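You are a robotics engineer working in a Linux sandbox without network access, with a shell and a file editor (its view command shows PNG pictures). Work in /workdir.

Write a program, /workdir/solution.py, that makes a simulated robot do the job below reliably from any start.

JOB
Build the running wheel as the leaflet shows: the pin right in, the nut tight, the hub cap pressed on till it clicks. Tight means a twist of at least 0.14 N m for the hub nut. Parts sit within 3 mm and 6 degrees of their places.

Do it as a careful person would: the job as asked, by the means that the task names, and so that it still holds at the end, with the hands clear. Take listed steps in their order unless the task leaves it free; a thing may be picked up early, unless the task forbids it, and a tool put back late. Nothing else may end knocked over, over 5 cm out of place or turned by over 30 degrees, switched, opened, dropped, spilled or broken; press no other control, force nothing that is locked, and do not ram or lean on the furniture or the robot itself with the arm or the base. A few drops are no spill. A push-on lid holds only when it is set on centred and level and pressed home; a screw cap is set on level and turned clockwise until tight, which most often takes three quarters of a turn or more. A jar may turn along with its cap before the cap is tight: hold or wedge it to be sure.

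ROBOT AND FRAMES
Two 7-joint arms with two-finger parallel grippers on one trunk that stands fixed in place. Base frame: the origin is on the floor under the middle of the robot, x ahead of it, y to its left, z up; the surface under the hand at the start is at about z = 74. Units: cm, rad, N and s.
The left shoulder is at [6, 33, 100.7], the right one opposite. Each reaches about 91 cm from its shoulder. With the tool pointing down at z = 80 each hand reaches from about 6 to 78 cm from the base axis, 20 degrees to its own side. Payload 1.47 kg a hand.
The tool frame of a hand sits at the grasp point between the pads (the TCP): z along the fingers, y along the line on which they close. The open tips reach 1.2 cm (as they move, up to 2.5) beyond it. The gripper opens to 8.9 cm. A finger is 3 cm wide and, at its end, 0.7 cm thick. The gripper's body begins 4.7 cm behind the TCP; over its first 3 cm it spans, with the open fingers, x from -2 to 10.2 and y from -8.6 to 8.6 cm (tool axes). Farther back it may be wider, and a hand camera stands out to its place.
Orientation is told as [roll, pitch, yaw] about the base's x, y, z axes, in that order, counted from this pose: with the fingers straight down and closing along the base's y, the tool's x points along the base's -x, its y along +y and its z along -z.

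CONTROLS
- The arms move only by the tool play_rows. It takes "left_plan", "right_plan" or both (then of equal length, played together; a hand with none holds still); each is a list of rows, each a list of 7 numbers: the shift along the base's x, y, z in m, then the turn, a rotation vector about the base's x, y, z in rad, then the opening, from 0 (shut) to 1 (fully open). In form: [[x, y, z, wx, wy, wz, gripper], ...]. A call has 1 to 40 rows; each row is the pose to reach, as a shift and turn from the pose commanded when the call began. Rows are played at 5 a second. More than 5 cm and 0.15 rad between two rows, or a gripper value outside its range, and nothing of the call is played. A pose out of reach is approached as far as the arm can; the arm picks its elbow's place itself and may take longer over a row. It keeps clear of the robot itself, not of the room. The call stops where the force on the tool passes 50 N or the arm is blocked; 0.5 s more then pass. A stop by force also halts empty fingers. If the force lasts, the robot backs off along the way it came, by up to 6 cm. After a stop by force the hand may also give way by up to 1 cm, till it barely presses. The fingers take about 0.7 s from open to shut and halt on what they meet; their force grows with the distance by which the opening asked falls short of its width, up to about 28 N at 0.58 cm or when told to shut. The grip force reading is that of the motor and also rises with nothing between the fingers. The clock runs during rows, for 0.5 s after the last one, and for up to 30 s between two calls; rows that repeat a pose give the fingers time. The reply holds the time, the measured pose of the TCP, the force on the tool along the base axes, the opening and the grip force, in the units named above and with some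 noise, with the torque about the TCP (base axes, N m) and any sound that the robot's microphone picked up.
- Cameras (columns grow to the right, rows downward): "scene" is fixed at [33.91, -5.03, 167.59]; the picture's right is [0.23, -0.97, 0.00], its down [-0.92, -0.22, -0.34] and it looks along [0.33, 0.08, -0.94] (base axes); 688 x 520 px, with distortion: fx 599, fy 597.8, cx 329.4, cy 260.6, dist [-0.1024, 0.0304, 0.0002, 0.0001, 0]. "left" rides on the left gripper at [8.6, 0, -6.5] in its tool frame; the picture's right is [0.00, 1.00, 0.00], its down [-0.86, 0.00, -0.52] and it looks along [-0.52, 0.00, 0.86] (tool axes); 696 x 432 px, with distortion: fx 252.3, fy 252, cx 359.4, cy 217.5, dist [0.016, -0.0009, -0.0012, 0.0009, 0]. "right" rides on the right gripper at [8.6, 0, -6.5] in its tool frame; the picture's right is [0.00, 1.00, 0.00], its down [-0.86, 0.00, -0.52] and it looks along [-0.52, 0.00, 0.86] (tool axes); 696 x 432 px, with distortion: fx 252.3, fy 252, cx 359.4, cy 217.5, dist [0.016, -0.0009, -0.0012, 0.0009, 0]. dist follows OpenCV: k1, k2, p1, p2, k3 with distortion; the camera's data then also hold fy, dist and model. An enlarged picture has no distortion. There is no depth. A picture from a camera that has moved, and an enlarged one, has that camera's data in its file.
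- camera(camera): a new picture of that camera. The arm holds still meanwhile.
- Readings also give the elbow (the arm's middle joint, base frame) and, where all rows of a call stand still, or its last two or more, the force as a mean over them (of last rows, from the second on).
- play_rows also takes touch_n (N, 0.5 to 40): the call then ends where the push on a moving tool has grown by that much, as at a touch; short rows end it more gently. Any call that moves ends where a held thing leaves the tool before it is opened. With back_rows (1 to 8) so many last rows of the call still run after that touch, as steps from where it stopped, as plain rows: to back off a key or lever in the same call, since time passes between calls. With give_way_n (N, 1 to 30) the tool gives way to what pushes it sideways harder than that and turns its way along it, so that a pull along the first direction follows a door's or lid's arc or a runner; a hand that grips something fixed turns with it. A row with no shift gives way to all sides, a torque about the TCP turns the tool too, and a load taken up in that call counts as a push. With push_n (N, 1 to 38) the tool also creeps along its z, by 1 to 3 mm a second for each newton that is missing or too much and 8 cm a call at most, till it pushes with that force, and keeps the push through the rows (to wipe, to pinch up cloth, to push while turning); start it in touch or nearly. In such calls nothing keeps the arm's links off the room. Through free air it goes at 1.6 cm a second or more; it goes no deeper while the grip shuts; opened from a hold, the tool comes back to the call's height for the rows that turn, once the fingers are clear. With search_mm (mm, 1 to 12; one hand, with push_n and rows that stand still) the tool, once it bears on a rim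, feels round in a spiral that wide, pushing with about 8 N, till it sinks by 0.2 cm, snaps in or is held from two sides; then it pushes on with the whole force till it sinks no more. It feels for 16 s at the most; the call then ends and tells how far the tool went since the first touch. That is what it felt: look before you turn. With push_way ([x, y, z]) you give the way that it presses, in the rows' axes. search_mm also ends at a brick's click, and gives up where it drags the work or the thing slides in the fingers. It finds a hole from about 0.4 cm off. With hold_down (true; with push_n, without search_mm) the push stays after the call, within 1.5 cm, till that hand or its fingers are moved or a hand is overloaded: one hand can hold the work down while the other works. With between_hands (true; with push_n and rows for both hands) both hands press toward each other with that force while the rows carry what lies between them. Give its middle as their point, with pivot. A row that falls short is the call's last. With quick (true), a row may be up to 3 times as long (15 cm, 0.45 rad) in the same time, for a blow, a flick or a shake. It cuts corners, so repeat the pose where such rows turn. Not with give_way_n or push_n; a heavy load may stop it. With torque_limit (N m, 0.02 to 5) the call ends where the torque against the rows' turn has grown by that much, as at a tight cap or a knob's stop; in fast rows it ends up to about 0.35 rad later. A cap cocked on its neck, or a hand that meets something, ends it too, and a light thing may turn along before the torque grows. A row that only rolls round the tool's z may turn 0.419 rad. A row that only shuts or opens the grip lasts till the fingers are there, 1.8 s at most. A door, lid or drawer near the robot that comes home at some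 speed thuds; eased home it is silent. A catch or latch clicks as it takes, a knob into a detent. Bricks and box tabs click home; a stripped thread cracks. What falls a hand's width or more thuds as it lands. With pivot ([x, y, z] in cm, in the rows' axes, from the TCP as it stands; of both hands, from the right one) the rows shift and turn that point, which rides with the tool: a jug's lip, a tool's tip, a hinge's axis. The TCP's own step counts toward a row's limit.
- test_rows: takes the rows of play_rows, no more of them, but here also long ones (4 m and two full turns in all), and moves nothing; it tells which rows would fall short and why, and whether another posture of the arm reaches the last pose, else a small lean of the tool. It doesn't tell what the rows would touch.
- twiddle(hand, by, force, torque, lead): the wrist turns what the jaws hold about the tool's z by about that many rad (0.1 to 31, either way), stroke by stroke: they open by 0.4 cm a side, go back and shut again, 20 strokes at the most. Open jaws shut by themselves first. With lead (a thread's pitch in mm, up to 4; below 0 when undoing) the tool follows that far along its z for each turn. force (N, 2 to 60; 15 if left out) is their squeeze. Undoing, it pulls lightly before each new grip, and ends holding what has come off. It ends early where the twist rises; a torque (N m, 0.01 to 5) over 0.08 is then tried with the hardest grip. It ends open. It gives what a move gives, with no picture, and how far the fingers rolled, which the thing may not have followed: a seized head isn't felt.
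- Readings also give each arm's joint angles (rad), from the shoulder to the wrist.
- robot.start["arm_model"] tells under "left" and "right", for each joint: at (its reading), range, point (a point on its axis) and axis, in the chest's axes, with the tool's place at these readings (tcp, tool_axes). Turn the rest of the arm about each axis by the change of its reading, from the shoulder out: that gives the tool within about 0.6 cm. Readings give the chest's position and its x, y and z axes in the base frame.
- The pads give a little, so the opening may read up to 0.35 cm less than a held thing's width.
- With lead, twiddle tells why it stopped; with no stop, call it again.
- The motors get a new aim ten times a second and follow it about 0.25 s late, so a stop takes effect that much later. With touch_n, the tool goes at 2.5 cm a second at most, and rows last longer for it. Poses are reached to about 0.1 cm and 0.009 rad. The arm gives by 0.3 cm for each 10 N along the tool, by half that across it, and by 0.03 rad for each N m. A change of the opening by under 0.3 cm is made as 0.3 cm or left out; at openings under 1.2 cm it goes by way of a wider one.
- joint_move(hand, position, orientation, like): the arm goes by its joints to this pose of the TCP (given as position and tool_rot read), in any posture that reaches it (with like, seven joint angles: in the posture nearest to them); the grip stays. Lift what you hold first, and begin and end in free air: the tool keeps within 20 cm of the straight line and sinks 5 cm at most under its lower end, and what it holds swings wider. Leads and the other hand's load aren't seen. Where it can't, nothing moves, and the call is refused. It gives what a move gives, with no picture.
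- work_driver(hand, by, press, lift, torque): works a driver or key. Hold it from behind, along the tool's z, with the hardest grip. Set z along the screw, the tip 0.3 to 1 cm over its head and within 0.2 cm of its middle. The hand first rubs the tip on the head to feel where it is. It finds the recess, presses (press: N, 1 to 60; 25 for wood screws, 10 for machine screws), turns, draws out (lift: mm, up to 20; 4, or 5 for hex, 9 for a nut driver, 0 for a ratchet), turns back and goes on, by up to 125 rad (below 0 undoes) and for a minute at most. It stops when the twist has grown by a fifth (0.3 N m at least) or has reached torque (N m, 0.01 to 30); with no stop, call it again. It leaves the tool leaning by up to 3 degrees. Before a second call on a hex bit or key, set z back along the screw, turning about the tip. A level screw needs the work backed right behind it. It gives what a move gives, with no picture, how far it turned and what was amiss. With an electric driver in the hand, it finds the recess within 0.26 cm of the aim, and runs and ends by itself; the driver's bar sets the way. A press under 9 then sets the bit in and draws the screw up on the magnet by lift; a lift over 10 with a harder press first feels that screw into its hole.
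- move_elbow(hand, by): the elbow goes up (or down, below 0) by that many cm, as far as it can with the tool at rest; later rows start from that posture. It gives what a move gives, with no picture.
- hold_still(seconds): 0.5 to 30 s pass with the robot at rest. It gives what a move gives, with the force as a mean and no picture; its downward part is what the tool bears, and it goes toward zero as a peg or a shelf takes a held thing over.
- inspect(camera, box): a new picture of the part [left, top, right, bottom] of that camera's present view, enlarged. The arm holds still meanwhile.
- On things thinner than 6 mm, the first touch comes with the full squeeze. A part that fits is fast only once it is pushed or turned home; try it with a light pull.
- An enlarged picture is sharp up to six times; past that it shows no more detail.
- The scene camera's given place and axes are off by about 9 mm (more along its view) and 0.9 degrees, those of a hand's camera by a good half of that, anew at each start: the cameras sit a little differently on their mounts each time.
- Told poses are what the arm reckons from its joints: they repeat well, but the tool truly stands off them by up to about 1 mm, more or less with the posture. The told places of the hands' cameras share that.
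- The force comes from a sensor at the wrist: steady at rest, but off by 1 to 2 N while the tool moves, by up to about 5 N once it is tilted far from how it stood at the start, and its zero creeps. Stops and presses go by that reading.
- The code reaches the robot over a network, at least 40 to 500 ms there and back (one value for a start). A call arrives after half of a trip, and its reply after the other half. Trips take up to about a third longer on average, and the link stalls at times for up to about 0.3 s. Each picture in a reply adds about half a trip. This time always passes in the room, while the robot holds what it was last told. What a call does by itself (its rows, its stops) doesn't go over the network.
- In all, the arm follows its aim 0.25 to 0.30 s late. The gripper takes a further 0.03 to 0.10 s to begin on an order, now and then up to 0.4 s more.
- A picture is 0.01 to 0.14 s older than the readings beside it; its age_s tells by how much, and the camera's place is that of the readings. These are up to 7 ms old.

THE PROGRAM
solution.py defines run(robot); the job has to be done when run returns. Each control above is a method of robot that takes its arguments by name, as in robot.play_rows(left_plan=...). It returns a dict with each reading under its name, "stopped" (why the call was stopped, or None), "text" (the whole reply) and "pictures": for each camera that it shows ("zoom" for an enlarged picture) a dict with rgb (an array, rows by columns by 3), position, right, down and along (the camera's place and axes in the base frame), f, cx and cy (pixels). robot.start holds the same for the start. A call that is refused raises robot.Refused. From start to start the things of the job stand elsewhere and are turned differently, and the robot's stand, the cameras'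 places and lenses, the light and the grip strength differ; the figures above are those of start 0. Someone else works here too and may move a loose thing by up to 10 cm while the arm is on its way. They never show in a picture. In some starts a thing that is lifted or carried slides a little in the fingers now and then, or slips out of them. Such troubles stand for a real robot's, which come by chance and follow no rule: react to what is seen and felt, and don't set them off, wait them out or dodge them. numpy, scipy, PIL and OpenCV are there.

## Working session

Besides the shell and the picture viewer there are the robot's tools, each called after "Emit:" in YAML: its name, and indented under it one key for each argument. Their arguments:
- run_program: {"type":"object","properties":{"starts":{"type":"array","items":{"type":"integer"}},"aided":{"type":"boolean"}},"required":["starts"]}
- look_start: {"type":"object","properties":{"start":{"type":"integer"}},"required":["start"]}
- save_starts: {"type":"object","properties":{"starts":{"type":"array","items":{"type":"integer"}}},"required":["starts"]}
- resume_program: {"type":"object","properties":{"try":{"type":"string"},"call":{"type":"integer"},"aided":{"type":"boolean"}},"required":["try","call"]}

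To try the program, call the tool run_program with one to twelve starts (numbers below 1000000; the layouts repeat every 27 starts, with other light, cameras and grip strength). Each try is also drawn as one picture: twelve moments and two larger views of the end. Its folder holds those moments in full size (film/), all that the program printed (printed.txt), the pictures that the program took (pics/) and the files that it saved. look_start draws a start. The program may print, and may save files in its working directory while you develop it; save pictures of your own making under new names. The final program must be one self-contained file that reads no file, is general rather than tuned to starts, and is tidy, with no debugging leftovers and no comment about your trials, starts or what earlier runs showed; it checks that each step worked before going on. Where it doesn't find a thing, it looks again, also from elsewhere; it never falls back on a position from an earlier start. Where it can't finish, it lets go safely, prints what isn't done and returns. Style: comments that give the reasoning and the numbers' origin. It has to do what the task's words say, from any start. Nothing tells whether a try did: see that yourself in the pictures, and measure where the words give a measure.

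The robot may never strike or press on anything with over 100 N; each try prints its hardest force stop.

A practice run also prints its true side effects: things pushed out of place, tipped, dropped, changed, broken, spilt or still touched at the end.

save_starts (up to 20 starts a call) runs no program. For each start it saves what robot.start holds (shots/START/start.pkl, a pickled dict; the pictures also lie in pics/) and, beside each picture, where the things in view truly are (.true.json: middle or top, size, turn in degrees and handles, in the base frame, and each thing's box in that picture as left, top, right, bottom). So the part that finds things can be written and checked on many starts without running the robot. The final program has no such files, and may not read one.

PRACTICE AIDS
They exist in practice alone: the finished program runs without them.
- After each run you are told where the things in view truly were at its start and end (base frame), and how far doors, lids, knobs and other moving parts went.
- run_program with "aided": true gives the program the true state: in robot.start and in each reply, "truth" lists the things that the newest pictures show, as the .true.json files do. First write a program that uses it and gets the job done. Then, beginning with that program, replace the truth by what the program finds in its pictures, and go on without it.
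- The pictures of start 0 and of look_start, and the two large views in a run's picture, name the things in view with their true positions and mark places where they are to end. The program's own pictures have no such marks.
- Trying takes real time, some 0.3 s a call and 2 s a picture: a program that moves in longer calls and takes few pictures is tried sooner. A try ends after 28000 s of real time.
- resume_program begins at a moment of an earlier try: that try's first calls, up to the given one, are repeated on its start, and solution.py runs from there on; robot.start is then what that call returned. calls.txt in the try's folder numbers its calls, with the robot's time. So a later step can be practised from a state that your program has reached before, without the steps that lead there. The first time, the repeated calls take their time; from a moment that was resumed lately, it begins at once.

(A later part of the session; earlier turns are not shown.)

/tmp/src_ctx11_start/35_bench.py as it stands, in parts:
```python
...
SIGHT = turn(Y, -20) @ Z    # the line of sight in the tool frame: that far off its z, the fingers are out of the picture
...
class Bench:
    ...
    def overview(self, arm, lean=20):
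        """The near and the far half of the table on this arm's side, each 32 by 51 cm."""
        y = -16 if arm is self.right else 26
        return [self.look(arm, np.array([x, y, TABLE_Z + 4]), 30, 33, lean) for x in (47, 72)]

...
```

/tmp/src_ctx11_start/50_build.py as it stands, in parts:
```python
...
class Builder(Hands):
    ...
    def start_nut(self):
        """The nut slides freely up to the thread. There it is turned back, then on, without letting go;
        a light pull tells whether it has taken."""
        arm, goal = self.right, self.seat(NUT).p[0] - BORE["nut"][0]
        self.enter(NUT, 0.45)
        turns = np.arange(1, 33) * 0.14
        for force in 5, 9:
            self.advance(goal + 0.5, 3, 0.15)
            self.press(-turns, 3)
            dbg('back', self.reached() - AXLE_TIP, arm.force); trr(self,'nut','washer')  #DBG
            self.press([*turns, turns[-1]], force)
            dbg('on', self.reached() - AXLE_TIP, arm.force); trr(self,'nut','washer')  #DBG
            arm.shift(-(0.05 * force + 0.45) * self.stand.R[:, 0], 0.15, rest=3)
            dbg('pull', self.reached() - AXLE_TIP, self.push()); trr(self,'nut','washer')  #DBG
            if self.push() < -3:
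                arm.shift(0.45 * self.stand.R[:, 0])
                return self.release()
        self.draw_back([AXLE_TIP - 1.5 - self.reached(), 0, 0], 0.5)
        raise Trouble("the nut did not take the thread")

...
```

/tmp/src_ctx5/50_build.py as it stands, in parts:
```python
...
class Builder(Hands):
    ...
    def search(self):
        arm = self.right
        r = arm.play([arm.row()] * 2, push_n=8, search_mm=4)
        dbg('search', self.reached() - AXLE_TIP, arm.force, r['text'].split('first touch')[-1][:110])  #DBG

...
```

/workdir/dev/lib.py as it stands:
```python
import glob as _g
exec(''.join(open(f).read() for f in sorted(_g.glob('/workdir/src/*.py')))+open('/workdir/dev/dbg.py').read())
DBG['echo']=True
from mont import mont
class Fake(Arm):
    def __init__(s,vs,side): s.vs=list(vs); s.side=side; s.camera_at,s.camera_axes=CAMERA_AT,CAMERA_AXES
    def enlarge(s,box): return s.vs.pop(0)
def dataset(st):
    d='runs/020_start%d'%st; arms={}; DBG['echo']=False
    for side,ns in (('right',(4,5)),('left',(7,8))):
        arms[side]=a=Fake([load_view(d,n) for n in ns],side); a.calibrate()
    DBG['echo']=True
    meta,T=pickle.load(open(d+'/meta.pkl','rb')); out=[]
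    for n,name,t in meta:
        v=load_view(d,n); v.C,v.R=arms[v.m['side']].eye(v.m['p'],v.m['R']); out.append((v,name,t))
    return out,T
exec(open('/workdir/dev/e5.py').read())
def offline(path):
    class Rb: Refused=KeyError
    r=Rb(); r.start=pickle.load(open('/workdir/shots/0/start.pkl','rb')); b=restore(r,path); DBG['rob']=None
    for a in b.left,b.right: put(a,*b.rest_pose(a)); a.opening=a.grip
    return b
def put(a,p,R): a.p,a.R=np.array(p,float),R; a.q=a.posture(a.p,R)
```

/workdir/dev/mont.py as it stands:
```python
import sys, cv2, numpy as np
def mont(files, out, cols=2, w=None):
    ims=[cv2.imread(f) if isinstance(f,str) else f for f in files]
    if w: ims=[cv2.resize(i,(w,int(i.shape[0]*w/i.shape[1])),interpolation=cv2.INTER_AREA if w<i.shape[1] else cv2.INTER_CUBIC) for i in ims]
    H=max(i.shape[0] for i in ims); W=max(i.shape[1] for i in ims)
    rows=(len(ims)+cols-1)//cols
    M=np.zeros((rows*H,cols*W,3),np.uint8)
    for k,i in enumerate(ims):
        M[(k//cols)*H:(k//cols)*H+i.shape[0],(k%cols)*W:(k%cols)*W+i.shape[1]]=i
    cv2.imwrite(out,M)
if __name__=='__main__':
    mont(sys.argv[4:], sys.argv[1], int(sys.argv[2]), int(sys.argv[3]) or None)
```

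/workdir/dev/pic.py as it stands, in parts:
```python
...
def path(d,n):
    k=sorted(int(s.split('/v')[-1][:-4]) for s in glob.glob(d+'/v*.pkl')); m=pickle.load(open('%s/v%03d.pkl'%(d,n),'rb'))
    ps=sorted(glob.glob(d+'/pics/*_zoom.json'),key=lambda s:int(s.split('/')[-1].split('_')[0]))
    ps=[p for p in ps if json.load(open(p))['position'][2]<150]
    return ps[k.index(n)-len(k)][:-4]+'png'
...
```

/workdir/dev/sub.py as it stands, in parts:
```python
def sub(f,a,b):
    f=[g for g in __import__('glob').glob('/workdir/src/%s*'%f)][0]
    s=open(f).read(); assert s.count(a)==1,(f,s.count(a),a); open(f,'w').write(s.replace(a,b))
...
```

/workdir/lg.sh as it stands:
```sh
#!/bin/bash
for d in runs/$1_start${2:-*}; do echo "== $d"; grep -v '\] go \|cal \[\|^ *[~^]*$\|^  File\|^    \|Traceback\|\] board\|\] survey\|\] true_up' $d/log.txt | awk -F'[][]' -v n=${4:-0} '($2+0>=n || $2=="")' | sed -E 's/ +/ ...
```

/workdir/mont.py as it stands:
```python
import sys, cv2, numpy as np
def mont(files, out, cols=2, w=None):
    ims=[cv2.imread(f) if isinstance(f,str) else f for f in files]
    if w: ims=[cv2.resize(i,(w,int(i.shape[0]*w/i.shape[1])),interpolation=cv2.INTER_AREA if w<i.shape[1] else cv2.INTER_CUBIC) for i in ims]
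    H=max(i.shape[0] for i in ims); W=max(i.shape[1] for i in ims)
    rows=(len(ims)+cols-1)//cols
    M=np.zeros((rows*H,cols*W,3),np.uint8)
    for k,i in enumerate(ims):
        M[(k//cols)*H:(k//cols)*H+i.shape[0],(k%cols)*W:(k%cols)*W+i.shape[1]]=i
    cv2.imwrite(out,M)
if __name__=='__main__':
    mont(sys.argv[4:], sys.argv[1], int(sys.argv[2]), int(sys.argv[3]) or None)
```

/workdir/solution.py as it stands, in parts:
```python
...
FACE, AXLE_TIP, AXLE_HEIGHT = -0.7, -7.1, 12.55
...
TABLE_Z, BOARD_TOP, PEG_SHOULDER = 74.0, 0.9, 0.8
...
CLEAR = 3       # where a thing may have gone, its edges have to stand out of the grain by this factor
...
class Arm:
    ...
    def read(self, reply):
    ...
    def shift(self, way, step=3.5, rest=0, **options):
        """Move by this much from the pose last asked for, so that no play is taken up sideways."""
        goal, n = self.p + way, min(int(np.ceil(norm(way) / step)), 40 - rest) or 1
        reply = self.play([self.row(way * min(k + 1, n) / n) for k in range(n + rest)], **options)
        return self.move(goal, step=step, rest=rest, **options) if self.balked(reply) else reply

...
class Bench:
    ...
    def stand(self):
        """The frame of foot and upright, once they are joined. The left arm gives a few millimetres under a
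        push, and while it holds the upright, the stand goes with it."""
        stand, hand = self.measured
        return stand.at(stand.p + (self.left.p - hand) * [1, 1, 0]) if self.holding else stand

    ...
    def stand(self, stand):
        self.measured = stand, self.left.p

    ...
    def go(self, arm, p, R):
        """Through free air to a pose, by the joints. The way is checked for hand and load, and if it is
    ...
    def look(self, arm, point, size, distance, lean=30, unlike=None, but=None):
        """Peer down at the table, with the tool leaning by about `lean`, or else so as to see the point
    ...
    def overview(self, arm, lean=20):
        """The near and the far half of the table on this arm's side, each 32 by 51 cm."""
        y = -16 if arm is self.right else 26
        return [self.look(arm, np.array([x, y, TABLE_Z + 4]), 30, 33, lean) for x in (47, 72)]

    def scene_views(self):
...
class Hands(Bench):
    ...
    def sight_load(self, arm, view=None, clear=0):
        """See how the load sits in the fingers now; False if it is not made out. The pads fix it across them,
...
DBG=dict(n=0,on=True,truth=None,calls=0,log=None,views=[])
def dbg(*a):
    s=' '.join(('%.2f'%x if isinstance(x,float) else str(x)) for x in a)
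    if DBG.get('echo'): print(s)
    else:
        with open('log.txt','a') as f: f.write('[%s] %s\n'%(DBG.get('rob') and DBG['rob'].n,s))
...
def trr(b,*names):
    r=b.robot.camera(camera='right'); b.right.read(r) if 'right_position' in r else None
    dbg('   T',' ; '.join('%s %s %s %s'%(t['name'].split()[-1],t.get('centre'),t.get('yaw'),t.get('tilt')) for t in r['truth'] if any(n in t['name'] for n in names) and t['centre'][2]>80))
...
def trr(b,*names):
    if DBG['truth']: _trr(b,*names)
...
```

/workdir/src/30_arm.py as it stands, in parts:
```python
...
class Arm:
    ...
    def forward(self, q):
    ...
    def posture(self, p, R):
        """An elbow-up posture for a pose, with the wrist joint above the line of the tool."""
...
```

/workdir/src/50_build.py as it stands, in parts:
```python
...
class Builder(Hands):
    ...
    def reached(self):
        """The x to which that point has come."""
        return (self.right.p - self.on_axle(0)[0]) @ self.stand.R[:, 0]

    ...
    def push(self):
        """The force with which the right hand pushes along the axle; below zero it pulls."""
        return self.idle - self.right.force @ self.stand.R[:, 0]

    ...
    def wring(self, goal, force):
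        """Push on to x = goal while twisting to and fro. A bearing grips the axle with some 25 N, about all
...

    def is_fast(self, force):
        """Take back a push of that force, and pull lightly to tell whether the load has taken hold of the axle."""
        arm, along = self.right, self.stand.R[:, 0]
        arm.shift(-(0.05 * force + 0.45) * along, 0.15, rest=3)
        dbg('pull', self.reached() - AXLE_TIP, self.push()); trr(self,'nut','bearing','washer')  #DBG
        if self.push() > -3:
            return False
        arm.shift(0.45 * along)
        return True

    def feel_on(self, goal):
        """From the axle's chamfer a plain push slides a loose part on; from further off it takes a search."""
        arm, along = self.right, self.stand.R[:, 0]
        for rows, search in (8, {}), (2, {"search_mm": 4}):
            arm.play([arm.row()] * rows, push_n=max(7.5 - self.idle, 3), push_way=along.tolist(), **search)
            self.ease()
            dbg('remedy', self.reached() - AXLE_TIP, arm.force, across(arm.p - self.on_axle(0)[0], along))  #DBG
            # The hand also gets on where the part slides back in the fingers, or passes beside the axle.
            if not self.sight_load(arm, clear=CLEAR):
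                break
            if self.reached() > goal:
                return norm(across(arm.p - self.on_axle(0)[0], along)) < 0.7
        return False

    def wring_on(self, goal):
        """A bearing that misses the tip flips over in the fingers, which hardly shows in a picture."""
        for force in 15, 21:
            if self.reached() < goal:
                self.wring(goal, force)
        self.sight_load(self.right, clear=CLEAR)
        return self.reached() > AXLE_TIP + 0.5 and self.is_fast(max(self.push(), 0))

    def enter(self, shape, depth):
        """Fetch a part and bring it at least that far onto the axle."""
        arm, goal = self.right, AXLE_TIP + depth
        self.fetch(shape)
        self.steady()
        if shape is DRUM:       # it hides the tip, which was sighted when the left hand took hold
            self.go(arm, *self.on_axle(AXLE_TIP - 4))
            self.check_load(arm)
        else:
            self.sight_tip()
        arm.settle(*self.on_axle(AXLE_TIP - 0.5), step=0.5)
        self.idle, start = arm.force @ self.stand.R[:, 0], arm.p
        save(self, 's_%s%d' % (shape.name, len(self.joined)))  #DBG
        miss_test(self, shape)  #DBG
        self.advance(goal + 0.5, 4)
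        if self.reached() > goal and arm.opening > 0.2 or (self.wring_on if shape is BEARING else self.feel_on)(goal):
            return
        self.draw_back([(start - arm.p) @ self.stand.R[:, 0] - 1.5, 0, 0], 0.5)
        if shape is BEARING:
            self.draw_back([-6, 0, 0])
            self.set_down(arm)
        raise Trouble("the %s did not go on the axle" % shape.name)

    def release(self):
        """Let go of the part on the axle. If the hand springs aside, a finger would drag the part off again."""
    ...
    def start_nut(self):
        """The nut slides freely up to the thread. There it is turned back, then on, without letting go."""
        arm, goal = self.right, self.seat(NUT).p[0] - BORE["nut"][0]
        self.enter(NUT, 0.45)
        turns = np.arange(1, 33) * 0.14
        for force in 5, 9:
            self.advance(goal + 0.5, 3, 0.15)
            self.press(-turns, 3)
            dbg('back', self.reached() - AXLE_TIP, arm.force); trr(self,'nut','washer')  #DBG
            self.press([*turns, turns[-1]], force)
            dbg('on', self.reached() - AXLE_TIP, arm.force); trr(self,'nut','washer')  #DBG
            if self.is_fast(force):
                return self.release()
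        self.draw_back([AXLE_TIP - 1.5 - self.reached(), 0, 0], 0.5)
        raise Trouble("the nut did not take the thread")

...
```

```bash
cd /workdir; for s in 5401 5412 5422; do n=$(grep -m1 'SAVED s_bearing5' runs/045_start$s/log.txt | tr -d '[' | cut -d']' -f1); ./lg.sh 045 $s 150 $n | grep 'wring\|pull\|TROUBLE\|MISS\|home\|advance -5.50\|==' | head -42; done
```

```text
== runs/045_start5401
[313] FORCED MISS bearing 0.12 0.22
[314] advance -5.50 4 short 1.67 [ 0.9 0.8 -1. ]
[315] wring 15 -0.07 0.14 goal 1.10 [-13.2 1.8 2. ] 2.16 [69.64 9.46 91. ] None
[317] wring 15 0.14 0.26 goal 1.10 [-13.4 1.6 2.6] 2.12 [69.68 9.48 91. ] None
[319] wring 21 0.26 1.63 goal 1.10 [-18.2 0.6 3. ] 2.09 [69.87 9.57 91. ] None
[323] pull 1.61 4.11
[331] TROUBLE the bearing did not go on the axle
[360] advance -5.50 4 short 1.35 [ 1.2 1.2 -0.8]
[361] wring 15 0.25 1.15 goal 1.10 [-12. -1.4 2.8] 2.12 [69.61 9.58 90.93] None
[365] pull 1.15 -2.57
[373] TROUBLE the bearing did not go on the axle
[452] TROUBLE the bearing was not found
[514] advance -5.50 4 short 1.60 [ 1.4 1.5 -0.7]
[515] wring 15 -0.00 0.52 goal 1.10 [-12.8 -0.9 2.6] 2.16 [69.23 9.34 91.04] None
[517] wring 15 0.52 1.10 goal 1.10 [-11.2 -0.2 0.6] 2.16 [69.27 9.34 91.03] None
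[521] pull 0.81 -1.99
[529] TROUBLE the bearing did not go on the axle
[558] advance -5.50 4 short 1.58 [ 1.8 1.4 -0.8]
[559] wring 15 0.02 0.96 goal 1.10 [-11.9 -1.7 3.1] 2.16 [69.22 9.32 91.06] None
[561] wring 15 0.96 1.41 goal 1.10 [-13.5 -1.6 2.6] 2.16 [69.31 9.4 91.08] None
[565] pull 0.87 -1.11
[573] TROUBLE the bearing did not go on the axle
[601] advance -5.50 4 short 1.73 [ 1.7 1.4 -1.3]
[602] wring 15 -0.13 0.78 goal 1.10 [-12.1 -1.7 3.3] 2.16 [69.24 9.3 91.03] None
[604] wring 15 0.78 1.42 goal 1.10 [-12.8 -0.2 2. ] 2.16 [69.29 9.35 91.04] None
[608] pull 0.92 -0.63
[616] TROUBLE the bearing did not go on the axle
[646] advance -5.50 4 short 1.57 [ 1.7 1.2 -1.1]
[647] wring 15 0.03 0.97 goal 1.10 [-13.3 -2.2 3.9] 2.16 [69.3 9.35 90.97] None
[649] wring 15 0.97 1.57 goal 1.10 [-13.3 -0.9 1.6] 2.16 [69.36 9.4 90.99] None
[653] pull 1.41 -1.15
[661] TROUBLE the bearing did not go on the axle
[690] advance -5.50 4 short 1.74 [ 0.5 0.9 -1. ]
[691] wring 15 -0.14 1.67 goal 1.10 [-11.3 1.1 -5.3] 2.12 [69.39 9.37 90.93] None
[695] pull 2.77 1.91
[703] TROUBLE the bearing did not go on the axle
[729] advance -5.50 4 short 1.73 [ 1.6 1. -1.1]
[730] wring 15 -0.13 3.37 goal 1.10 [-3.9 2.2 -5.2] 2.12 [69.1 9.21 90.68] None
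[734] pull 3.46 -2.73
[742] TROUBLE the bearing did not go on the axle
[753] TROUBLE neither hand can get at the bearing
== runs/045_start5412
[332] FORCED MISS bearing -0.22 0.67
[333] advance -5.50 4 short 1.64 [-0.9 0. 0. ]
[334] wring 15 -0.04 2.42 goal 1.10 [-0.9 -0.1 2.6] 2.11 [69.37 14.38 90.86] None
[338] pull 2.12 -1.09
[346] TROUBLE the bearing did not go on the axle
[398] advance -5.50 4 short 1.38 [-0.6 -0.4 0.2]
[399] wring 15 0.22 2.06 goal 1.10 [-12.6 -3.6 4.3] 2.16 [69.6 14.53 90.88] None
[403] pull 2.06 -3.46
[406] wring 17 2.06 4.35 goal 3.40 [-13.3 -2.6 4.1] 2.11 [69.67 14.61 90.86] None
[419] home bearing 0.63 [69.43 14.44 90.85]
[421] wring 17 3.47 4.19 goal 4.44 [-16.3 -3.4 5.6] 1.20 [69.85 14.69 90.89] None
[423] wring 17 4.19 4.24 goal 4.44 [-16.3 -3.7 4.9] 1.20 [69.9 14.69 90.88] None
[433] home bearing -0.02 [69.41 14.48 90.8 ]
[525] FORCED MISS drum -0.07 0.29
[526] advance -5.50 4 short 0.72 [ 0.7 1.3 -4.5]
[541] home drum 0.01 [69.75 14.39 90.89]
[577] FORCED MISS bearing -0.19 0.67
[578] advance -5.50 4 short 1.51 [-0.6 -0.2 0.2]
[579] wring 15 0.09 1.60 goal 1.10 [-11.2 -0.6 4.2] 2.11 [69.99 14.52 90.86] None
[583] pull 1.98 -0.02
[591] TROUBLE the bearing did not go on the axle
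[644] advance -5.50 4 short 1.46 [-0.7 0.2 0.1]
[645] wring 15 0.14 1.20 goal 1.10 [-13.3 -2.7 4.7] 2.11 [70.03 14.53 90.86] None
[649] pull 1.13 -2.51
[657] TROUBLE the bearing did not go on the axle
[712] TROUBLE the bearing was not found
[747] TROUBLE the right arm was stopped on its way: stopped (right hand): the arm was blocked; the commanded pose is now the measured one
[799] TROUBLE the bearing was not found
[830] TROUBLE the right arm was stopped on its way: stopped (right hand): the arm was blocked (forearm on something outside); the commanded pose is no
[882] TROUBLE the bearing was not found
[934] TROUBLE the bearing was not found
[986] TROUBLE the bearing was not found
[1034] TROUBLE the bearing was not found
== runs/045_start5422
[301] FORCED MISS bearing 0.13 -0.21
[302] advance -5.50 4 short 1.21 [ 1.1 -0.4 -1.1]
[303] wring 15 0.39 0.57 goal 1.10 [-13.6 0.1 1.5] 2.11 [72.95 9.45 90.96] None
[305] wring 15 0.57 0.64 goal 1.10 [-13.5 0.3 0.5] 2.11 [73. 9.49 90.96] None
[307] wring 21 0.64 1.71 goal 1.10 [-17.3 -0.7 1.1] 2.11 [73.14 9.57 90.96] None
[311] pull 1.76 3.01
[319] TROUBLE the bearing did not go on the axle
[346] advance -5.50 4 short 1.48 [ 1.1 0.1 -1.8]
[347] wring 15 0.12 1.50 goal 1.10 [-10.8 -3.2 2.6] 2.11 [72.82 9.48 90.89] None
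[351] pull 1.45 -3.23
[354] wring 17 1.40 2.89 goal 3.40 [-14.1 -3.1 2.9] 2.11 [72.95 9.55 90.89] None
[356] wring 17 2.89 4.42 goal 3.40 [-13.2 -2.5 2.5] 2.11 [73.02 9.59 90.89] None
[367] home bearing 0.41 [72.68 9.42 90.87]
[369] wring 17 3.69 4.19 goal 4.44 [-14.6 -5.2 3.7] 0.80 [73.07 9.69 90.91] None
[371] wring 17 4.19 4.16 goal 4.44 [-3.2 -2. -2.1] 1.20 [72.89 9.55 90.84] stopped in row 6 (right hand): the held thing left the tool; the commanded 
[380] home bearing 0.02 [72.69 9.46 90.82]
[473] FORCED MISS drum 0.05 -0.25
[474] advance -5.50 4 short 1.58 [ 1.1 -0.4 -2.8]
[493] home drum 0.01 [72.93 9.39 90.88]
[527] FORCED MISS bearing -0.23 -0.10
[528] advance -5.50 4 short 1.23 [ 0.6 -0.6 -0.8]
[529] wring 15 0.37 1.52 goal 1.10 [-12.7 -1.6 0.8] 2.11 [73.21 9.51 90.87] None
[533] pull 1.48 -3.62
[536] wring 17 1.46 2.47 goal 2.10 [-13.3 -1.2 0.5] 2.11 [73.26 9.56 90.86] None
[550] home bearing 1.59 [72.96 9.43 90.86]
[552] wring 17 1.21 1.91 goal 3.14 [-13.8 -3.2 1.8] 1.25 [73.26 9.58 90.85] None
[554] wring 17 1.91 2.59 goal 3.14 [-13.3 -2. 2.2] 1.27 [73.3 9.62 90.85] None
[556] wring 17 2.59 3.07 goal 3.14 [-16. -3.3 3.6] 2.11 [73.39 9.63 90.82] None
[558] wring 17 3.07 2.95 goal 3.14 [-16.1 -2.8 3.7] 1.25 [73.41 9.72 90.84] None
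[568] home bearing -0.04 [73.05 9.53 90.82]
[602] FORCED MISS washer -0.18 0.18
[603] advance -5.50 4 short 0.81 [ 1.2 1. -1.9]
[616] home washer -0.04 [72.97 9.44 90.78]
[690] FORCED MISS nut 0.24 0.08
[705] pull 1.59 -5.87
[736] nut home 0.10
[769] FORCED MISS cap 0.09 -0.23
```

```bash
cd /workdir; ./lg.sh 045 5401 150 319 | head -7; ./lg.sh 045 5422 150 307 | head -6; ./lg.sh 045 5412 170 579 | head -6; awk -F'[][]' '($2>=744 && $2<=748)||($2>=828 && $2<=830)' runs/045_start5412/moves.txt | sed -E 's/ +/ /g' | cut -c1-330; grep -E '^\[(74[3-7]|82[7-9])\]' runs/045_start5412/log.txt | cut -c1-120; for s in 5404 5422 5401 5407 5425 5412; do echo $s $(head -1 runs/045_start$s/wall.txt | awk '{print $NF}') $(tail -1 runs/045_start$s/wall.txt| awk '{print $NF}'); done; grep -h sprung runs/045*/log.txt | tr -d '[]' | awk '{printf "%.1f ", sqrt($4*$4+$5*$5)}'; echo; grep -h '\] remedy' runs/045*/log.txt | cut -c1-80 | tr -s ' ' | head -40
```

```text
== runs/045_start5401
[319] wring 21 0.26 1.63 goal 1.10 [-18.2 0.6 3. ] 2.09 [69.87 9.57 91. ] None
[320] T washer [67.8, 9.6, 88.6] -90.0 88 ; bearing [61.3, 10.2, 88.8] -93.0 88
[322] load bearing [-0.19 -0.04 1.89] moved [-0.22 -0.03 -0.03] turned [0.04 0.56 0.01] share 0.41 op 2.09 n 15
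[323] pull 1.61 4.11
[324] T washer [67.4, 9.4, 88.5] -90.0 90 ; bearing [60.9, 9.6, 88.8] -93.0 88
[331] TROUBLE the bearing did not go on the axle
== runs/045_start5422
[307] wring 21 0.64 1.71 goal 1.10 [-17.3 -0.7 1.1] 2.11 [73.14 9.57 90.96] None
[308] T washer [71.2, 9.6, 88.6] -91.0 88 ; bearing [64.6, 10.2, 88.6] -93.0 89
[310] load bearing [-0.92 -0.02 1.88] moved [-0.88 0.01 -0.11] turned [-0.02 -0.22 0.01] share 0.51 op 2.11 n 15
[311] pull 1.76 3.01
[312] T washer [70.8, 9.4, 88.5] -90.0 90 ; bearing [64.3, 9.5, 88.7] -93.0 89
== runs/045_start5412
[579] wring 15 0.09 1.60 goal 1.10 [-11.2 -0.6 4.2] 2.11 [69.99 14.52 90.86] None
[580] T washer [67.8, 14.5, 88.5] -91.0 89 ; bearing [62.1, 14.5, 89.4] -104.0 9 ; bearing [66.1, 14.4, 88.5] -90.0 91 ; drum [62.9, 14.4, 88.3] -86.0 95
[582] load bearing [-0.02 -0.43 2.2 ] moved [ 0.01 -0.44 0.18] turned [ 0.49 -1.32 0.13] share 0.51 op 2.11 n 15
[583] pull 1.98 -0.02
[584] T washer [67.6, 14.4, 88.5] -90.0 90 ; bearing [62.2, 14.1, 89.3] -105.0 7 ; bearing [65.8, 14.4, 88.5] -90.0 90
[747] 1272.4 r p[ 49.41 -12.94 115.68] z[ 0.94 0.01 -0.35] y[ 0.06 -0.99 0.14] op 1.20 F[0. 0. 0.2] T[0.01 0.01 0. ] q[ 0.36 -0.57 0.13 2.47 -1.37 0.41 1.45] el[-4.78, -36.4, 128.18] Lp[ 40.02 42.03 103.02] LF[ 0. -0.7 -0.6]the right forearm leant on something, up to 25 N | stopped (right hand): the arm was blocked; the commande
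[748] 1275.4 r p[ 41.97 -18.56 101.33] z[ 0.32 0.13 -0.94] y[ 0.38 -0.92 0. ] op 1.20 F[-0.2 -0.2 0.4] T[ 0.04 -0.03 0.04] q[ 0.19 -0.58 0.17 2.54 0.14 0.82 -0.12] el[-5.69, -34.41, 128.0] Lp[ 40.01 42.03 103.02] LF[-0.2 -0.6 -0.6]
[830] 1419.2 r p[ 49.25 -14.38 108.99] z[ 0.59 0.26 -0.77] y[ 0.03 -0.95 -0.3 ] op 1.20 F[-0.6 -0.3 0.2] T[ 0.02 -0.04 0.01] q[ 0.44 -0.49 -0.03 2.46 -0.02 0.48 0.49] el[-2.29, -36.99, 128.99] Lp[ 39.96 42.01 102.99] LF[ 0.1 -1. -0.7]the right forearm leant on something, up to 17 N | stopped (right hand): the arm was blocked (fo
[746] go right [ 34.89 -21.47  98.  ] 0 2.00
[747] TROUBLE the right arm was stopped on its way: stopped (right hand): the arm was blocked; the commanded pose is now
[747] go right [ 41.95 -18.54 101.34] 0 0.81
[829] go right [ 34.89 -21.47  98.  ] 0 2.00
5404 03:18:09 04:22:11
5422 03:18:09 04:51:18
5401 03:18:00 04:22:29
5407 03:18:00 04:47:32
5425 03:18:00 04:47:45
5412 03:18:00 04:21:34
0.1 0.1 0.0 0.1 0.0 0.1 0.2 0.1 0.3 0.0 0.1 0.1 0.0 0.0 0.2 0.0 0.1 0.0 0.2 0.0 0.4 0.1 0.0 0.2 0.0 0.0 0.2 0.0 0.3 0.0 0.0 0.2 
[214] remedy 0.07 [-0.4 1.9 -1.3] [ 0. -0.12 0.25]
[217] remedy 6.13 [-0.66 1.38 -1.01] [0. 0. 0.01]
[264] remedy 0.04 [-1.5 1.9 -0.8] [-0. 0.3 0.03]
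[267] remedy 6.04 [-1.4 1.46 -0.51] [ 0. -0.07 -0.05]
[205] remedy -0.05 [-2.6 0.5 -0.3] [-0. -0.15 -0.16]
[208] remedy 6.11 [-3.34 0.04 -0.27] [0. 0.01 0.12]
[254] remedy -0.02 [-2.4 0.7 -0.9] [-0. -0.22 -0.18]
[257] remedy 5.97 [-3.64 0.07 -0.47] [0. 0.04 0.08]
[174] remedy 0.03 [-1.8 0.7 0. ] [0. 0.01 0.37]
[177] remedy 6.12 [-2.92 0.57 0.46] [-0. 0.01 -0.01]
[276] remedy 0.03 [-0.8 0.3 0.1] [0. 0.07 0.52]
[279] remedy 5.98 [-2.73 -0.2 0.44] [ 0. -0.03 0.09]
[523] remedy 0.07 [-1.7 0.4 -1.7] [ 0. -0.05 -0.3 ]
[526] remedy 4.51 [-3.39 -0.05 -1. ] [0. 0.05 0.05]
[653] remedy 0.02 [-1.5 -0.1 0. ] [-0. -0.08 0.4 ]
[657] remedy 2.62 [ 0.8 -0.7 0.5] [0. 0.04 0.1 ]
[741] remedy -0.03 [-1.7 -0.7 -0.1] [-0.01 -0.01 -0.53]
[745] remedy 0.32 [-2.8 1.2 -5.6] [-0.02 -0.23 -0.85]
[833] remedy 0.06 [-1.2 0.5 -0.4] [-0.01 -0.03 -0.47]
[837] remedy 0.64 [ 0.4 -0.3 0.1] [ 0. -0.01 0.08]
[220] remedy 0.04 [-3. 0.6 -0.1] [-0.01 0.06 -0.74]
[224] remedy 0.12 [-4.3 0.5 0.3] [-0.01 -0.25 -0.68]
[282] remedy 0.06 [-2.7 0.7 -0.1] [0.01 0.14 0.73]
[286] remedy 5.84 [ 0.6 -1.8 -0.9] [0. 0.07 0.07]
[527] remedy 3.19 [-0.71 1.72 -4.2 ] [ 0. -0.01 0.19]
[205] remedy -0.04 [-1. -0.5 -0.7] [-0. -0.08 -0.31]
[208] remedy 6.21 [-1.76 -0.49 -0.18] [ 0. -0.07 0.04]
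[255] remedy -0.06 [-0.2 -0.1 -1.4] [-0. 0.05 -0.24]
[258] remedy 5.93 [-1.4 -0.36 -1.06] [ 0. -0.02 0.1 ]
[476] remedy 0.04 [-2.1 0.2 -2.9] [ 0. 0.13 -0.27]
[479] remedy 4.17 [-2.11 -0.13 -2.65] [-0. 0. 0.07]
[604] remedy 2.70 [-0.71 0.49 -1.55] [-0. -0.09 0.18]
[693] remedy -0.11 [-1.5 0.8 -1.4] [0.02 0.37 0.04]
[697] remedy 1.25 [ 0.7 -0.1 -1. ] [-0. -0.01 0.17]
[772] remedy 0.01 [-2.4 0.6 -0.1] [ 0.01 0.17 -0.32]
[776] remedy 0.59 [ 0.6 -0.5 0.1] [-0. -0.03 0.08]
[219] remedy 0.11 [-3.1 1.1 0. ] [-0. -0.25 -0.45]
[223] remedy 5.99 [-0.7 -0.6 -0.1] [-0. 0. -0.01]
[273] remedy 0.05 [-3.8 0.7 0.5] [-0. 0.02 -0.52]
[277] remedy 5.87 [-1.3 0.2 0. ] [-0. -0.12 -1.25]
```

```bash
cd /workdir; for d in runs/045_start5412 runs/044_start5412 runs/044_start8106 runs/044_start5423 runs/039_start5418 runs/039_start2723 runs/039_start2712; do echo $d $(grep -m1 '\] board' $d/log.txt | cut -c1-50); grep ' r p' $d/moves.txt | python3 -c "
import sys,re
o=[]
for l in sys.stdin:
    m=re.search(r'^\[(\d+)\].*? p\[([^]]*)\].*el\[([^]]*)\]',l)
    if m and int(m[1])>8: o.append((float(m[3].split(',')[1]),int(m[1]),[round(float(x)) for x in m[2].split()]))
o.sort(); seen=[]
for y,n,p in o:
    if p not in [q for _,_,q in seen]: seen.append((y,n,p))
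print(seen[:5])"; done
```

```text
runs/045_start5412 [22] board [62.81 14.37 74.9 ] [1. 0. 0.] 0.40
[(-36.99, 830, [49, -14, 109]), (-36.4, 747, [49, -13, 116]), (-34.61, 566, [42, -20, 103]), (-34.51, 988, [42, -19, 101]), (-34.5, 17, [42, -18, 101])]
runs/044_start5412 [22] board [62.8 14.32 74.9 ] [1. 0. 0.] 0.35
[(-34.6, 126, [33, -6, 88]), (-34.43, 575, [42, -20, 103]), (-34.39, 17, [42, -18, 101]), (-34.39, 18, [42, -19, 101]), (-34.39, 854, [34, -16, 88])]
runs/044_start8106 [22] board [67.88 14.41 74.9 ] [ 1. -0. -0.] 0.45
[(-34.6, 401, [42, -20, 103]), (-34.49, 18, [42, -18, 103]), (-34.19, 99, [39, -5, 89]), (-34.11, 151, [39, -5, 90]), (-33.61, 653, [47, -22, 88])]
runs/044_start5423 [22] board [67.99 14.12 74.9 ] [ 1. -0. 0.] 0.42
[(-34.91, 674, [42, -18, 103]), (-34.79, 284, [20, 4, 89]), (-34.7, 138, [40, -12, 90]), (-34.69, 290, [37, -8, 88]), (-34.63, 716, [42, -20, 103])]
runs/039_start5418 [22] board [62.87 14.4 74.9 ] [ 1. -0. 0.] 0.39
[(-34.5, 115, [38, -8, 89]), (-34.4, 17, [42, -18, 102]), (-34.4, 100, [41, -7, 90]), (-34.39, 566, [42, -20, 103]), (-34.31, 227, [35, -5, 87])]
runs/039_start2723 [22] board [67.84 14.12 74.9 ] [ 1. -0. 0.] 0.45
[(-34.8, 103, [37, -6, 89]), (-34.72, 206, [42, -20, 103]), (-34.51, 17, [41, -19, 102]), (-33.9, 763, [46, -26, 88]), (-33.41, 760, [53, -23, 99])]
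runs/039_start2712 [22] board [62.88 14.51 74.9 ] [1. 0. 0.] 0.41
[(-34.5, 17, [42, -19, 102]), (-34.41, 29, [42, -20, 103]), (-34.31, 569, [42, -20, 110]), (-34.22, 212, [35, -5, 86]), (-34.21, 466, [38, -20, 111])]
```

```bash
cd /workdir; cat > /tmp/t.py <<'E'
import sys; sys.path.insert(0,'/workdir/dev'); sys.path.insert(0,'/workdir')
import lib; from lib import *
b=offline('/workdir/runs/045_start5412/s_bearing7.pkl'); b.holding=0; a=b.right; a.load=None
print(a.elbow_limit)
def peer(arm,point,size,distance,turns,but=None):
    for R in turns:
        p=point-distance*(R@SIGHT)-R@arm.camera_at; q=arm.posture(p,R)
        if q is not None:
            lim=arm.elbow_limit; arm.elbow_limit=-99; q0=arm.posture(p,R); arm.elbow_limit=lim
            print(p,q,arm.forward(q)[2][3],'free',arm.forward(q0)[2][3]); return
b.peer=peer; b.use=lambda a:None
for lean in (10,20,30,35,40): print(lean); b.overview(a,lean)
E
python3 /tmp/t.py
```

```text
-34.328803477992736
10
[ 45.77 -16.96 101.96] [ 0.38 -0.3   0.    2.24  0.    1.02 -0.01] [  2.65 -34.32 130.24] free [  2.66 -34.34 130.24]
[ 70.65 -16.78 101.96] [ 0.24  0.55  0.    1.18  0.    1.23 -0.01] [ 25.23 -28.18 122.92] free [ 25.23 -28.18 122.92]
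20
[ 41.95 -18.54 101.34] [ 0.19 -0.58  0.17  2.54  0.15  0.83 -0.13] [ -5.64 -34.33 128.05] free [ -4.58 -37.22 128.18]
[ 66.64 -17.81 101.34] [ 0.24  0.25  0.    1.71  0.    0.83 -0.01] [ 17.95 -30.01 127.8 ] free [ 17.95 -30.01 127.8 ]
30
[ 38.29 -20.06 100.01] [ 0.13 -0.88  0.24  2.82  0.34  0.68 -0.26] [-13.23 -34.33 123.36] free [-11.38 -39.87 123.84]
[ 62.8  -18.8  100.01] [ 0.24  0.05  0.    2.1   0.01  0.47 -0.01] [ 12.47 -31.38 129.71] free [ 12.47 -31.38 129.71]
35
[ 38.29 -20.06 100.01] [ 0.13 -0.88  0.24  2.82  0.34  0.68 -0.26] [-13.23 -34.33 123.36] free [-11.38 -39.87 123.84]
[ 62.8  -18.8  100.01] [ 0.24  0.05  0.    2.1   0.01  0.47 -0.01] [ 12.47 -31.38 129.71] free [ 12.47 -31.38 129.71]
40
[ 34.89 -21.47  98.  ] [ 0.06 -0.67  0.09  2.63 -2.72 -0.53  2.6 ] [ -8.05 -33.34 126.92] free [ -8.06 -33.27 126.91]
[ 59.24 -19.72  98.  ] [ 0.25 -0.07 -0.    2.41  0.03  0.1  -0.03] [  9.1  -32.21 130.29] free [  9.1  -32.21 130.29]
```

```bash
cd /workdir; python3 - <<'E'
import sys; sys.path.insert(0,'dev')
from sub import sub, cut
s=open('src/50_build.py').read()
a=s.index("    def is_fast(self, force):"); b=s.index("    def feel_on(self, goal):")
s=s[:a]+s[b:]
a=s.index("    def wring_on(self, goal):"); b=s.index("    def enter(self, shape, depth):")
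s=s[:a]+'''    def wring_on(self, goal):
        """A bearing that misses the tip stays there, or flips over in the fingers and passes it, which hardly shows
        in a picture. So if it did not sink a millimetre into its chamfer at first, a pull has to show that it is on."""
        arm, doubtful = self.right, self.reached() < AXLE_TIP + 0.1
        self.wring(goal, 15)
        self.sight_load(arm, clear=CLEAR)
        if doubtful and self.reached() > goal + 0.4:
            return arm.shift(-2.2 * self.stand.R[:, 0], 0.15, touch_n=max(self.push(), 0) + 4)["stopped"]
        return self.reached() > goal - 0.3

'''+s[b:]
open('src/50_build.py','w').write(s)
sub('50',"""            if self.is_fast(force):
                return self.release()
""","""            arm.shift(-(0.05 * force + 0.45) * self.stand.R[:, 0], 0.15, rest=3)
            dbg('pull', self.reached() - AXLE_TIP, self.push()); trr(self,'nut','washer')  #DBG
            if self.push() < -3:
                arm.shift(0.45 * self.stand.R[:, 0])
                return self.release()
""")
sub('50','''        """The nut slides freely up to the thread. There it is turned back, then on, without letting go."""''','''        """The nut slides freely up to the thread. There it is turned back, then on, without letting go;
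        a light pull tells whether it has taken."""''')
sub('35','''        return [self.look(arm, np.array([x, y, TABLE_Z + 4]), 30, 33, lean) for x in (47, 72)]
''','''        # Leaning more than 30 degrees over the near half, the wrist would have to turn over and swing the elbow out.
        return [self.look(arm, np.array([x, y, TABLE_Z + 4]), 30, 33, min(lean, most)) for x, most in ((47, 30), (72, 50))]
''')
E
python3 build.py final; cp solution.py /tmp/final_046.py
cat > /tmp/chk.py <<'E'
import ast,re,builtins,collections
s=open('/workdir/solution.py').read(); t=ast.parse(s)
print(len(s.splitlines()),'lines; long:',[(i+1,len(l)) for i,l in enumerate(s.splitlines()) if len(l)>124])
print('dbg:',re.findall(r'dbg|DBG|seat_test|miss_test|nut_test|trr\(|save\(|Counted|sys\.',s))
names=collections.Counter(re.findall(r'[A-Za-z_]\w*',s))
defs=[n.name for n in ast.walk(t) if isinstance(n,(ast.FunctionDef,ast.ClassDef))]+[x.id for n in t.body if isinstance(n,ast.Assign) for tt in n.targets for x in ast.walk(tt) if isinstance(x,ast.Name)]
print('unused:',[d for d in defs if names[d]<2])
g={}; exec(s,g)
import symtable
def walk(tb):
    for sy in tb.get_symbols():
        if sy.is_global() and sy.is_referenced() and sy.get_name() not in g and not hasattr(builtins,sy.get_name()): print('undefined',sy.get_name(),tb.get_name())
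        if tb.get_type()=='function' and sy.is_local() and sy.is_assigned() and not sy.is_referenced() and not sy.is_free() and sy.get_name() not in ('_','__') and not any(sy.get_name() in [x.get_name() for x in c.get_symbols()] for c in tb.get_children()): print('unused local',sy.get_name(),tb.get_name())
    for c in tb.get_children(): walk(c)
walk(symtable.symtable(s,'s','exec'))
attrs=set(re.findall(r'(?:self|b|arm)\.(\w+)\(',s)); print('missing methods',[a for a in attrs if not any(hasattr(g[c],a) for c in ('Builder','Arm','Thing','View','Box','Tube'))])
E
python3 /tmp/chk.py; sed -n '/def ease/,/def start_nut/p' solution.py; tail -45 solution.py
```

```text
1927 lines; long: []
dbg: []
unused: []
undefined r top
undefined h top
undefined side top
undefined x top
undefined y top
undefined lean top
unused local k locate
unused local p misses
unused local R misses
unused local n lines
unused local tip hand_shape
unused local ways trial_poses
unused local p fit_loose
unused local way fit_loose
unused local y overview
unused local groups sightings
unused local edge free_spots
unused local room free_spots
unused local taken free_spots
unused local foot fit
missing methods ['transpose', 'suppress']
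    def ease(self):
        """Take back the push on the axle; both arms together give 0.05 cm for each newton."""
        if self.push() > 4:
            self.draw_back([-0.05 * self.push(), 0, 0])

    def feel_on(self, goal):
        """From the axle's chamfer a plain push slides a loose part on; from further off it takes a search."""
        arm, along = self.right, self.stand.R[:, 0]
        for rows, search in (8, {}), (2, {"search_mm": 4}):
            arm.play([arm.row()] * rows, push_n=max(7.5 - self.idle, 3), push_way=along.tolist(), **search)
            self.ease()
            # The hand also gets on where the part slides back in the fingers, or passes beside the axle.
            if not self.sight_load(arm, clear=CLEAR):
                break
            if self.reached() > goal:
                return norm(across(arm.p - self.on_axle(0)[0], along)) < 0.7
        return False

    def wring_on(self, goal):
        """A bearing that misses the tip stays there, or flips over in the fingers and passes it, which hardly shows
        in a picture. So if it did not sink a millimetre into its chamfer at first, a pull has to show that it is on."""
        arm, doubtful = self.right, self.reached() < AXLE_TIP + 0.1
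        self.wring(goal, 15)
        self.sight_load(arm, clear=CLEAR)
        if doubtful and self.reached() > goal + 0.4:
            return arm.shift(-2.2 * self.stand.R[:, 0], 0.15, touch_n=max(self.push(), 0) + 4)["stopped"]
        return self.reached() > goal - 0.3

    def enter(self, shape, depth):
        """Fetch a part and bring it at least that far onto the axle."""
        arm, goal = self.right, AXLE_TIP + depth
        self.fetch(shape)
        self.steady()
        if shape is DRUM:       # it hides the tip, which was sighted when the left hand took hold
            self.go(arm, *self.on_axle(AXLE_TIP - 4))
            self.check_load(arm)
        else:
            self.sight_tip()
        arm.settle(*self.on_axle(AXLE_TIP - 0.5), step=0.5)
        self.idle, start = arm.force @ self.stand.R[:, 0], arm.p
        self.advance(goal + 0.5, 4)
        if self.reached() > goal and arm.opening > 0.2 or (self.wring_on if shape is BEARING else self.feel_on)(goal):
            return
        self.draw_back([(start - arm.p) @ self.stand.R[:, 0] - 1.5, 0, 0], 0.5)
        if shape is BEARING:
            self.draw_back([-6, 0, 0])
            self.set_down(arm)
        raise Trouble("the %s did not go on the axle" % shape.name)

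    def release(self):
        """Let go of the part on the axle. If the hand springs aside, a finger would drag the part off again."""
        arm = self.right
        self.ease()
        self.joined.append(self.seat(arm.load))
        arm.load, before = None, arm.p
        arm.jaws(arm.opening + 1.8, 2)
        sprung = across(arm.p - before, self.stand.R[:, 0])
        if norm(sprung) > 0.3:
            arm.shift(-sprung)

    def slide_on(self, shape):
        goal = self.seat(shape).p[0] - BORE[shape.name][0]
        self.enter(shape, 1.1)
        # The fingers stand out ahead of a small part, so they carry it to a centimetre from its seat.
        if shape is DRUM:
            self.advance(goal + 0.5, 10, 0.3)
        elif shape is BEARING:
            for force in 17, 22:
                if self.reached() < goal - 1.4:
                    self.wring(goal - 1.4, force)
        elif self.reached() < goal - 1.2:
            self.advance(goal - 0.9, 10, 0.4)
        self.release()

    def fallen_off(self):
        part = self.joined.pop()
        self.fallen(part.at(part.p - 5 * X).carried(self.stand.p, self.stand.R))

    def push_home(self):
        for force in 17, 22, 27, None:
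            short = self.gauge()
            if short < 0.2 or force is None:
                break
            self.wring(self.back() + 0.02 * force, force)       # the pads give that much
        self.draw_back([AXLE_TIP - 8 - self.reached(), 0, 0], 1.5)
        *others, part = self.built()
        if short > 0.4:         # less than that the nut draws up
            raise Trouble("the %s stands %.0f mm short of its seat" % (part.name, 10 * short))
        if short < -0.1:        # too deep: without it the fingers would get at least 2 mm further
            _, share = part.fit([self.right.zoom(*close_up(part)[:2])], [0.15, 0.08, 0.08, 0, 0, 0], others[1:],
                                axes=self.stand.R, reaches=(6, 4, 3), clear=2 * CLEAR)
            if share < SURE:
                self.fallen_off()

    def start_nut(self):

def leaflet(b):
    """The leaflet's steps: what is to be done, how its part gets there, and how it is brought home and checked."""
    rings = [("the %s on the axle" % shape.name, functools.partial(b.slide_on, shape), b.push_home)
             for shape in (WASHER, SPACER, BEARING, DRUM, BEARING, WASHER)]
    return [("the upright in the foot", b.raise_upright, lambda: None), ("the pin right in", b.insert_pin, b.push_pin),
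            *rings, ("the nut tight", b.start_nut, b.tighten), ("the hub cap clicked on", b.set_cap, b.press_cap)]


def attempt(b, step):
    """Try a step up to ten times. If it fails twice running, part and stand are found and gripped anew."""
    for count in range(10):
        try:
            return step()
        except (Trouble, b.robot.Refused) as trouble:
            reason = str(trouble)
        with contextlib.suppress(Trouble, b.robot.Refused):
            b.recover()
            if count % 2 and b.right.load is not None:
                b.set_down(b.right)
                b.let_go()
    raise Trouble(reason)


def run(robot):
    b = Builder(robot)
    steps = leaflet(b)

    def next_step():
        _, bring, finish = steps[0]
        if len(b.joined) + len(steps) < 12:     # the wheel has eleven parts, and this one is not on yet
            bring()
        finish()

    try:
        attempt(b, b.survey)
        while steps:
            attempt(b, next_step)
            del steps[0]
    except Trouble as trouble:
        print("Stopped: %s. Not done: %s." % (trouble, "; ".join(step[0] for step in steps)))
    finally:
        for action in b.recover, lambda: b.right.load and b.set_down(b.right), lambda: b.park(b.right), b.let_go:
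            with contextlib.suppress(Trouble, b.robot.Refused):
                action()
```

```bash
cd /workdir; cmp solution.py /tmp/final_046.py
```

```text
(no output)
```

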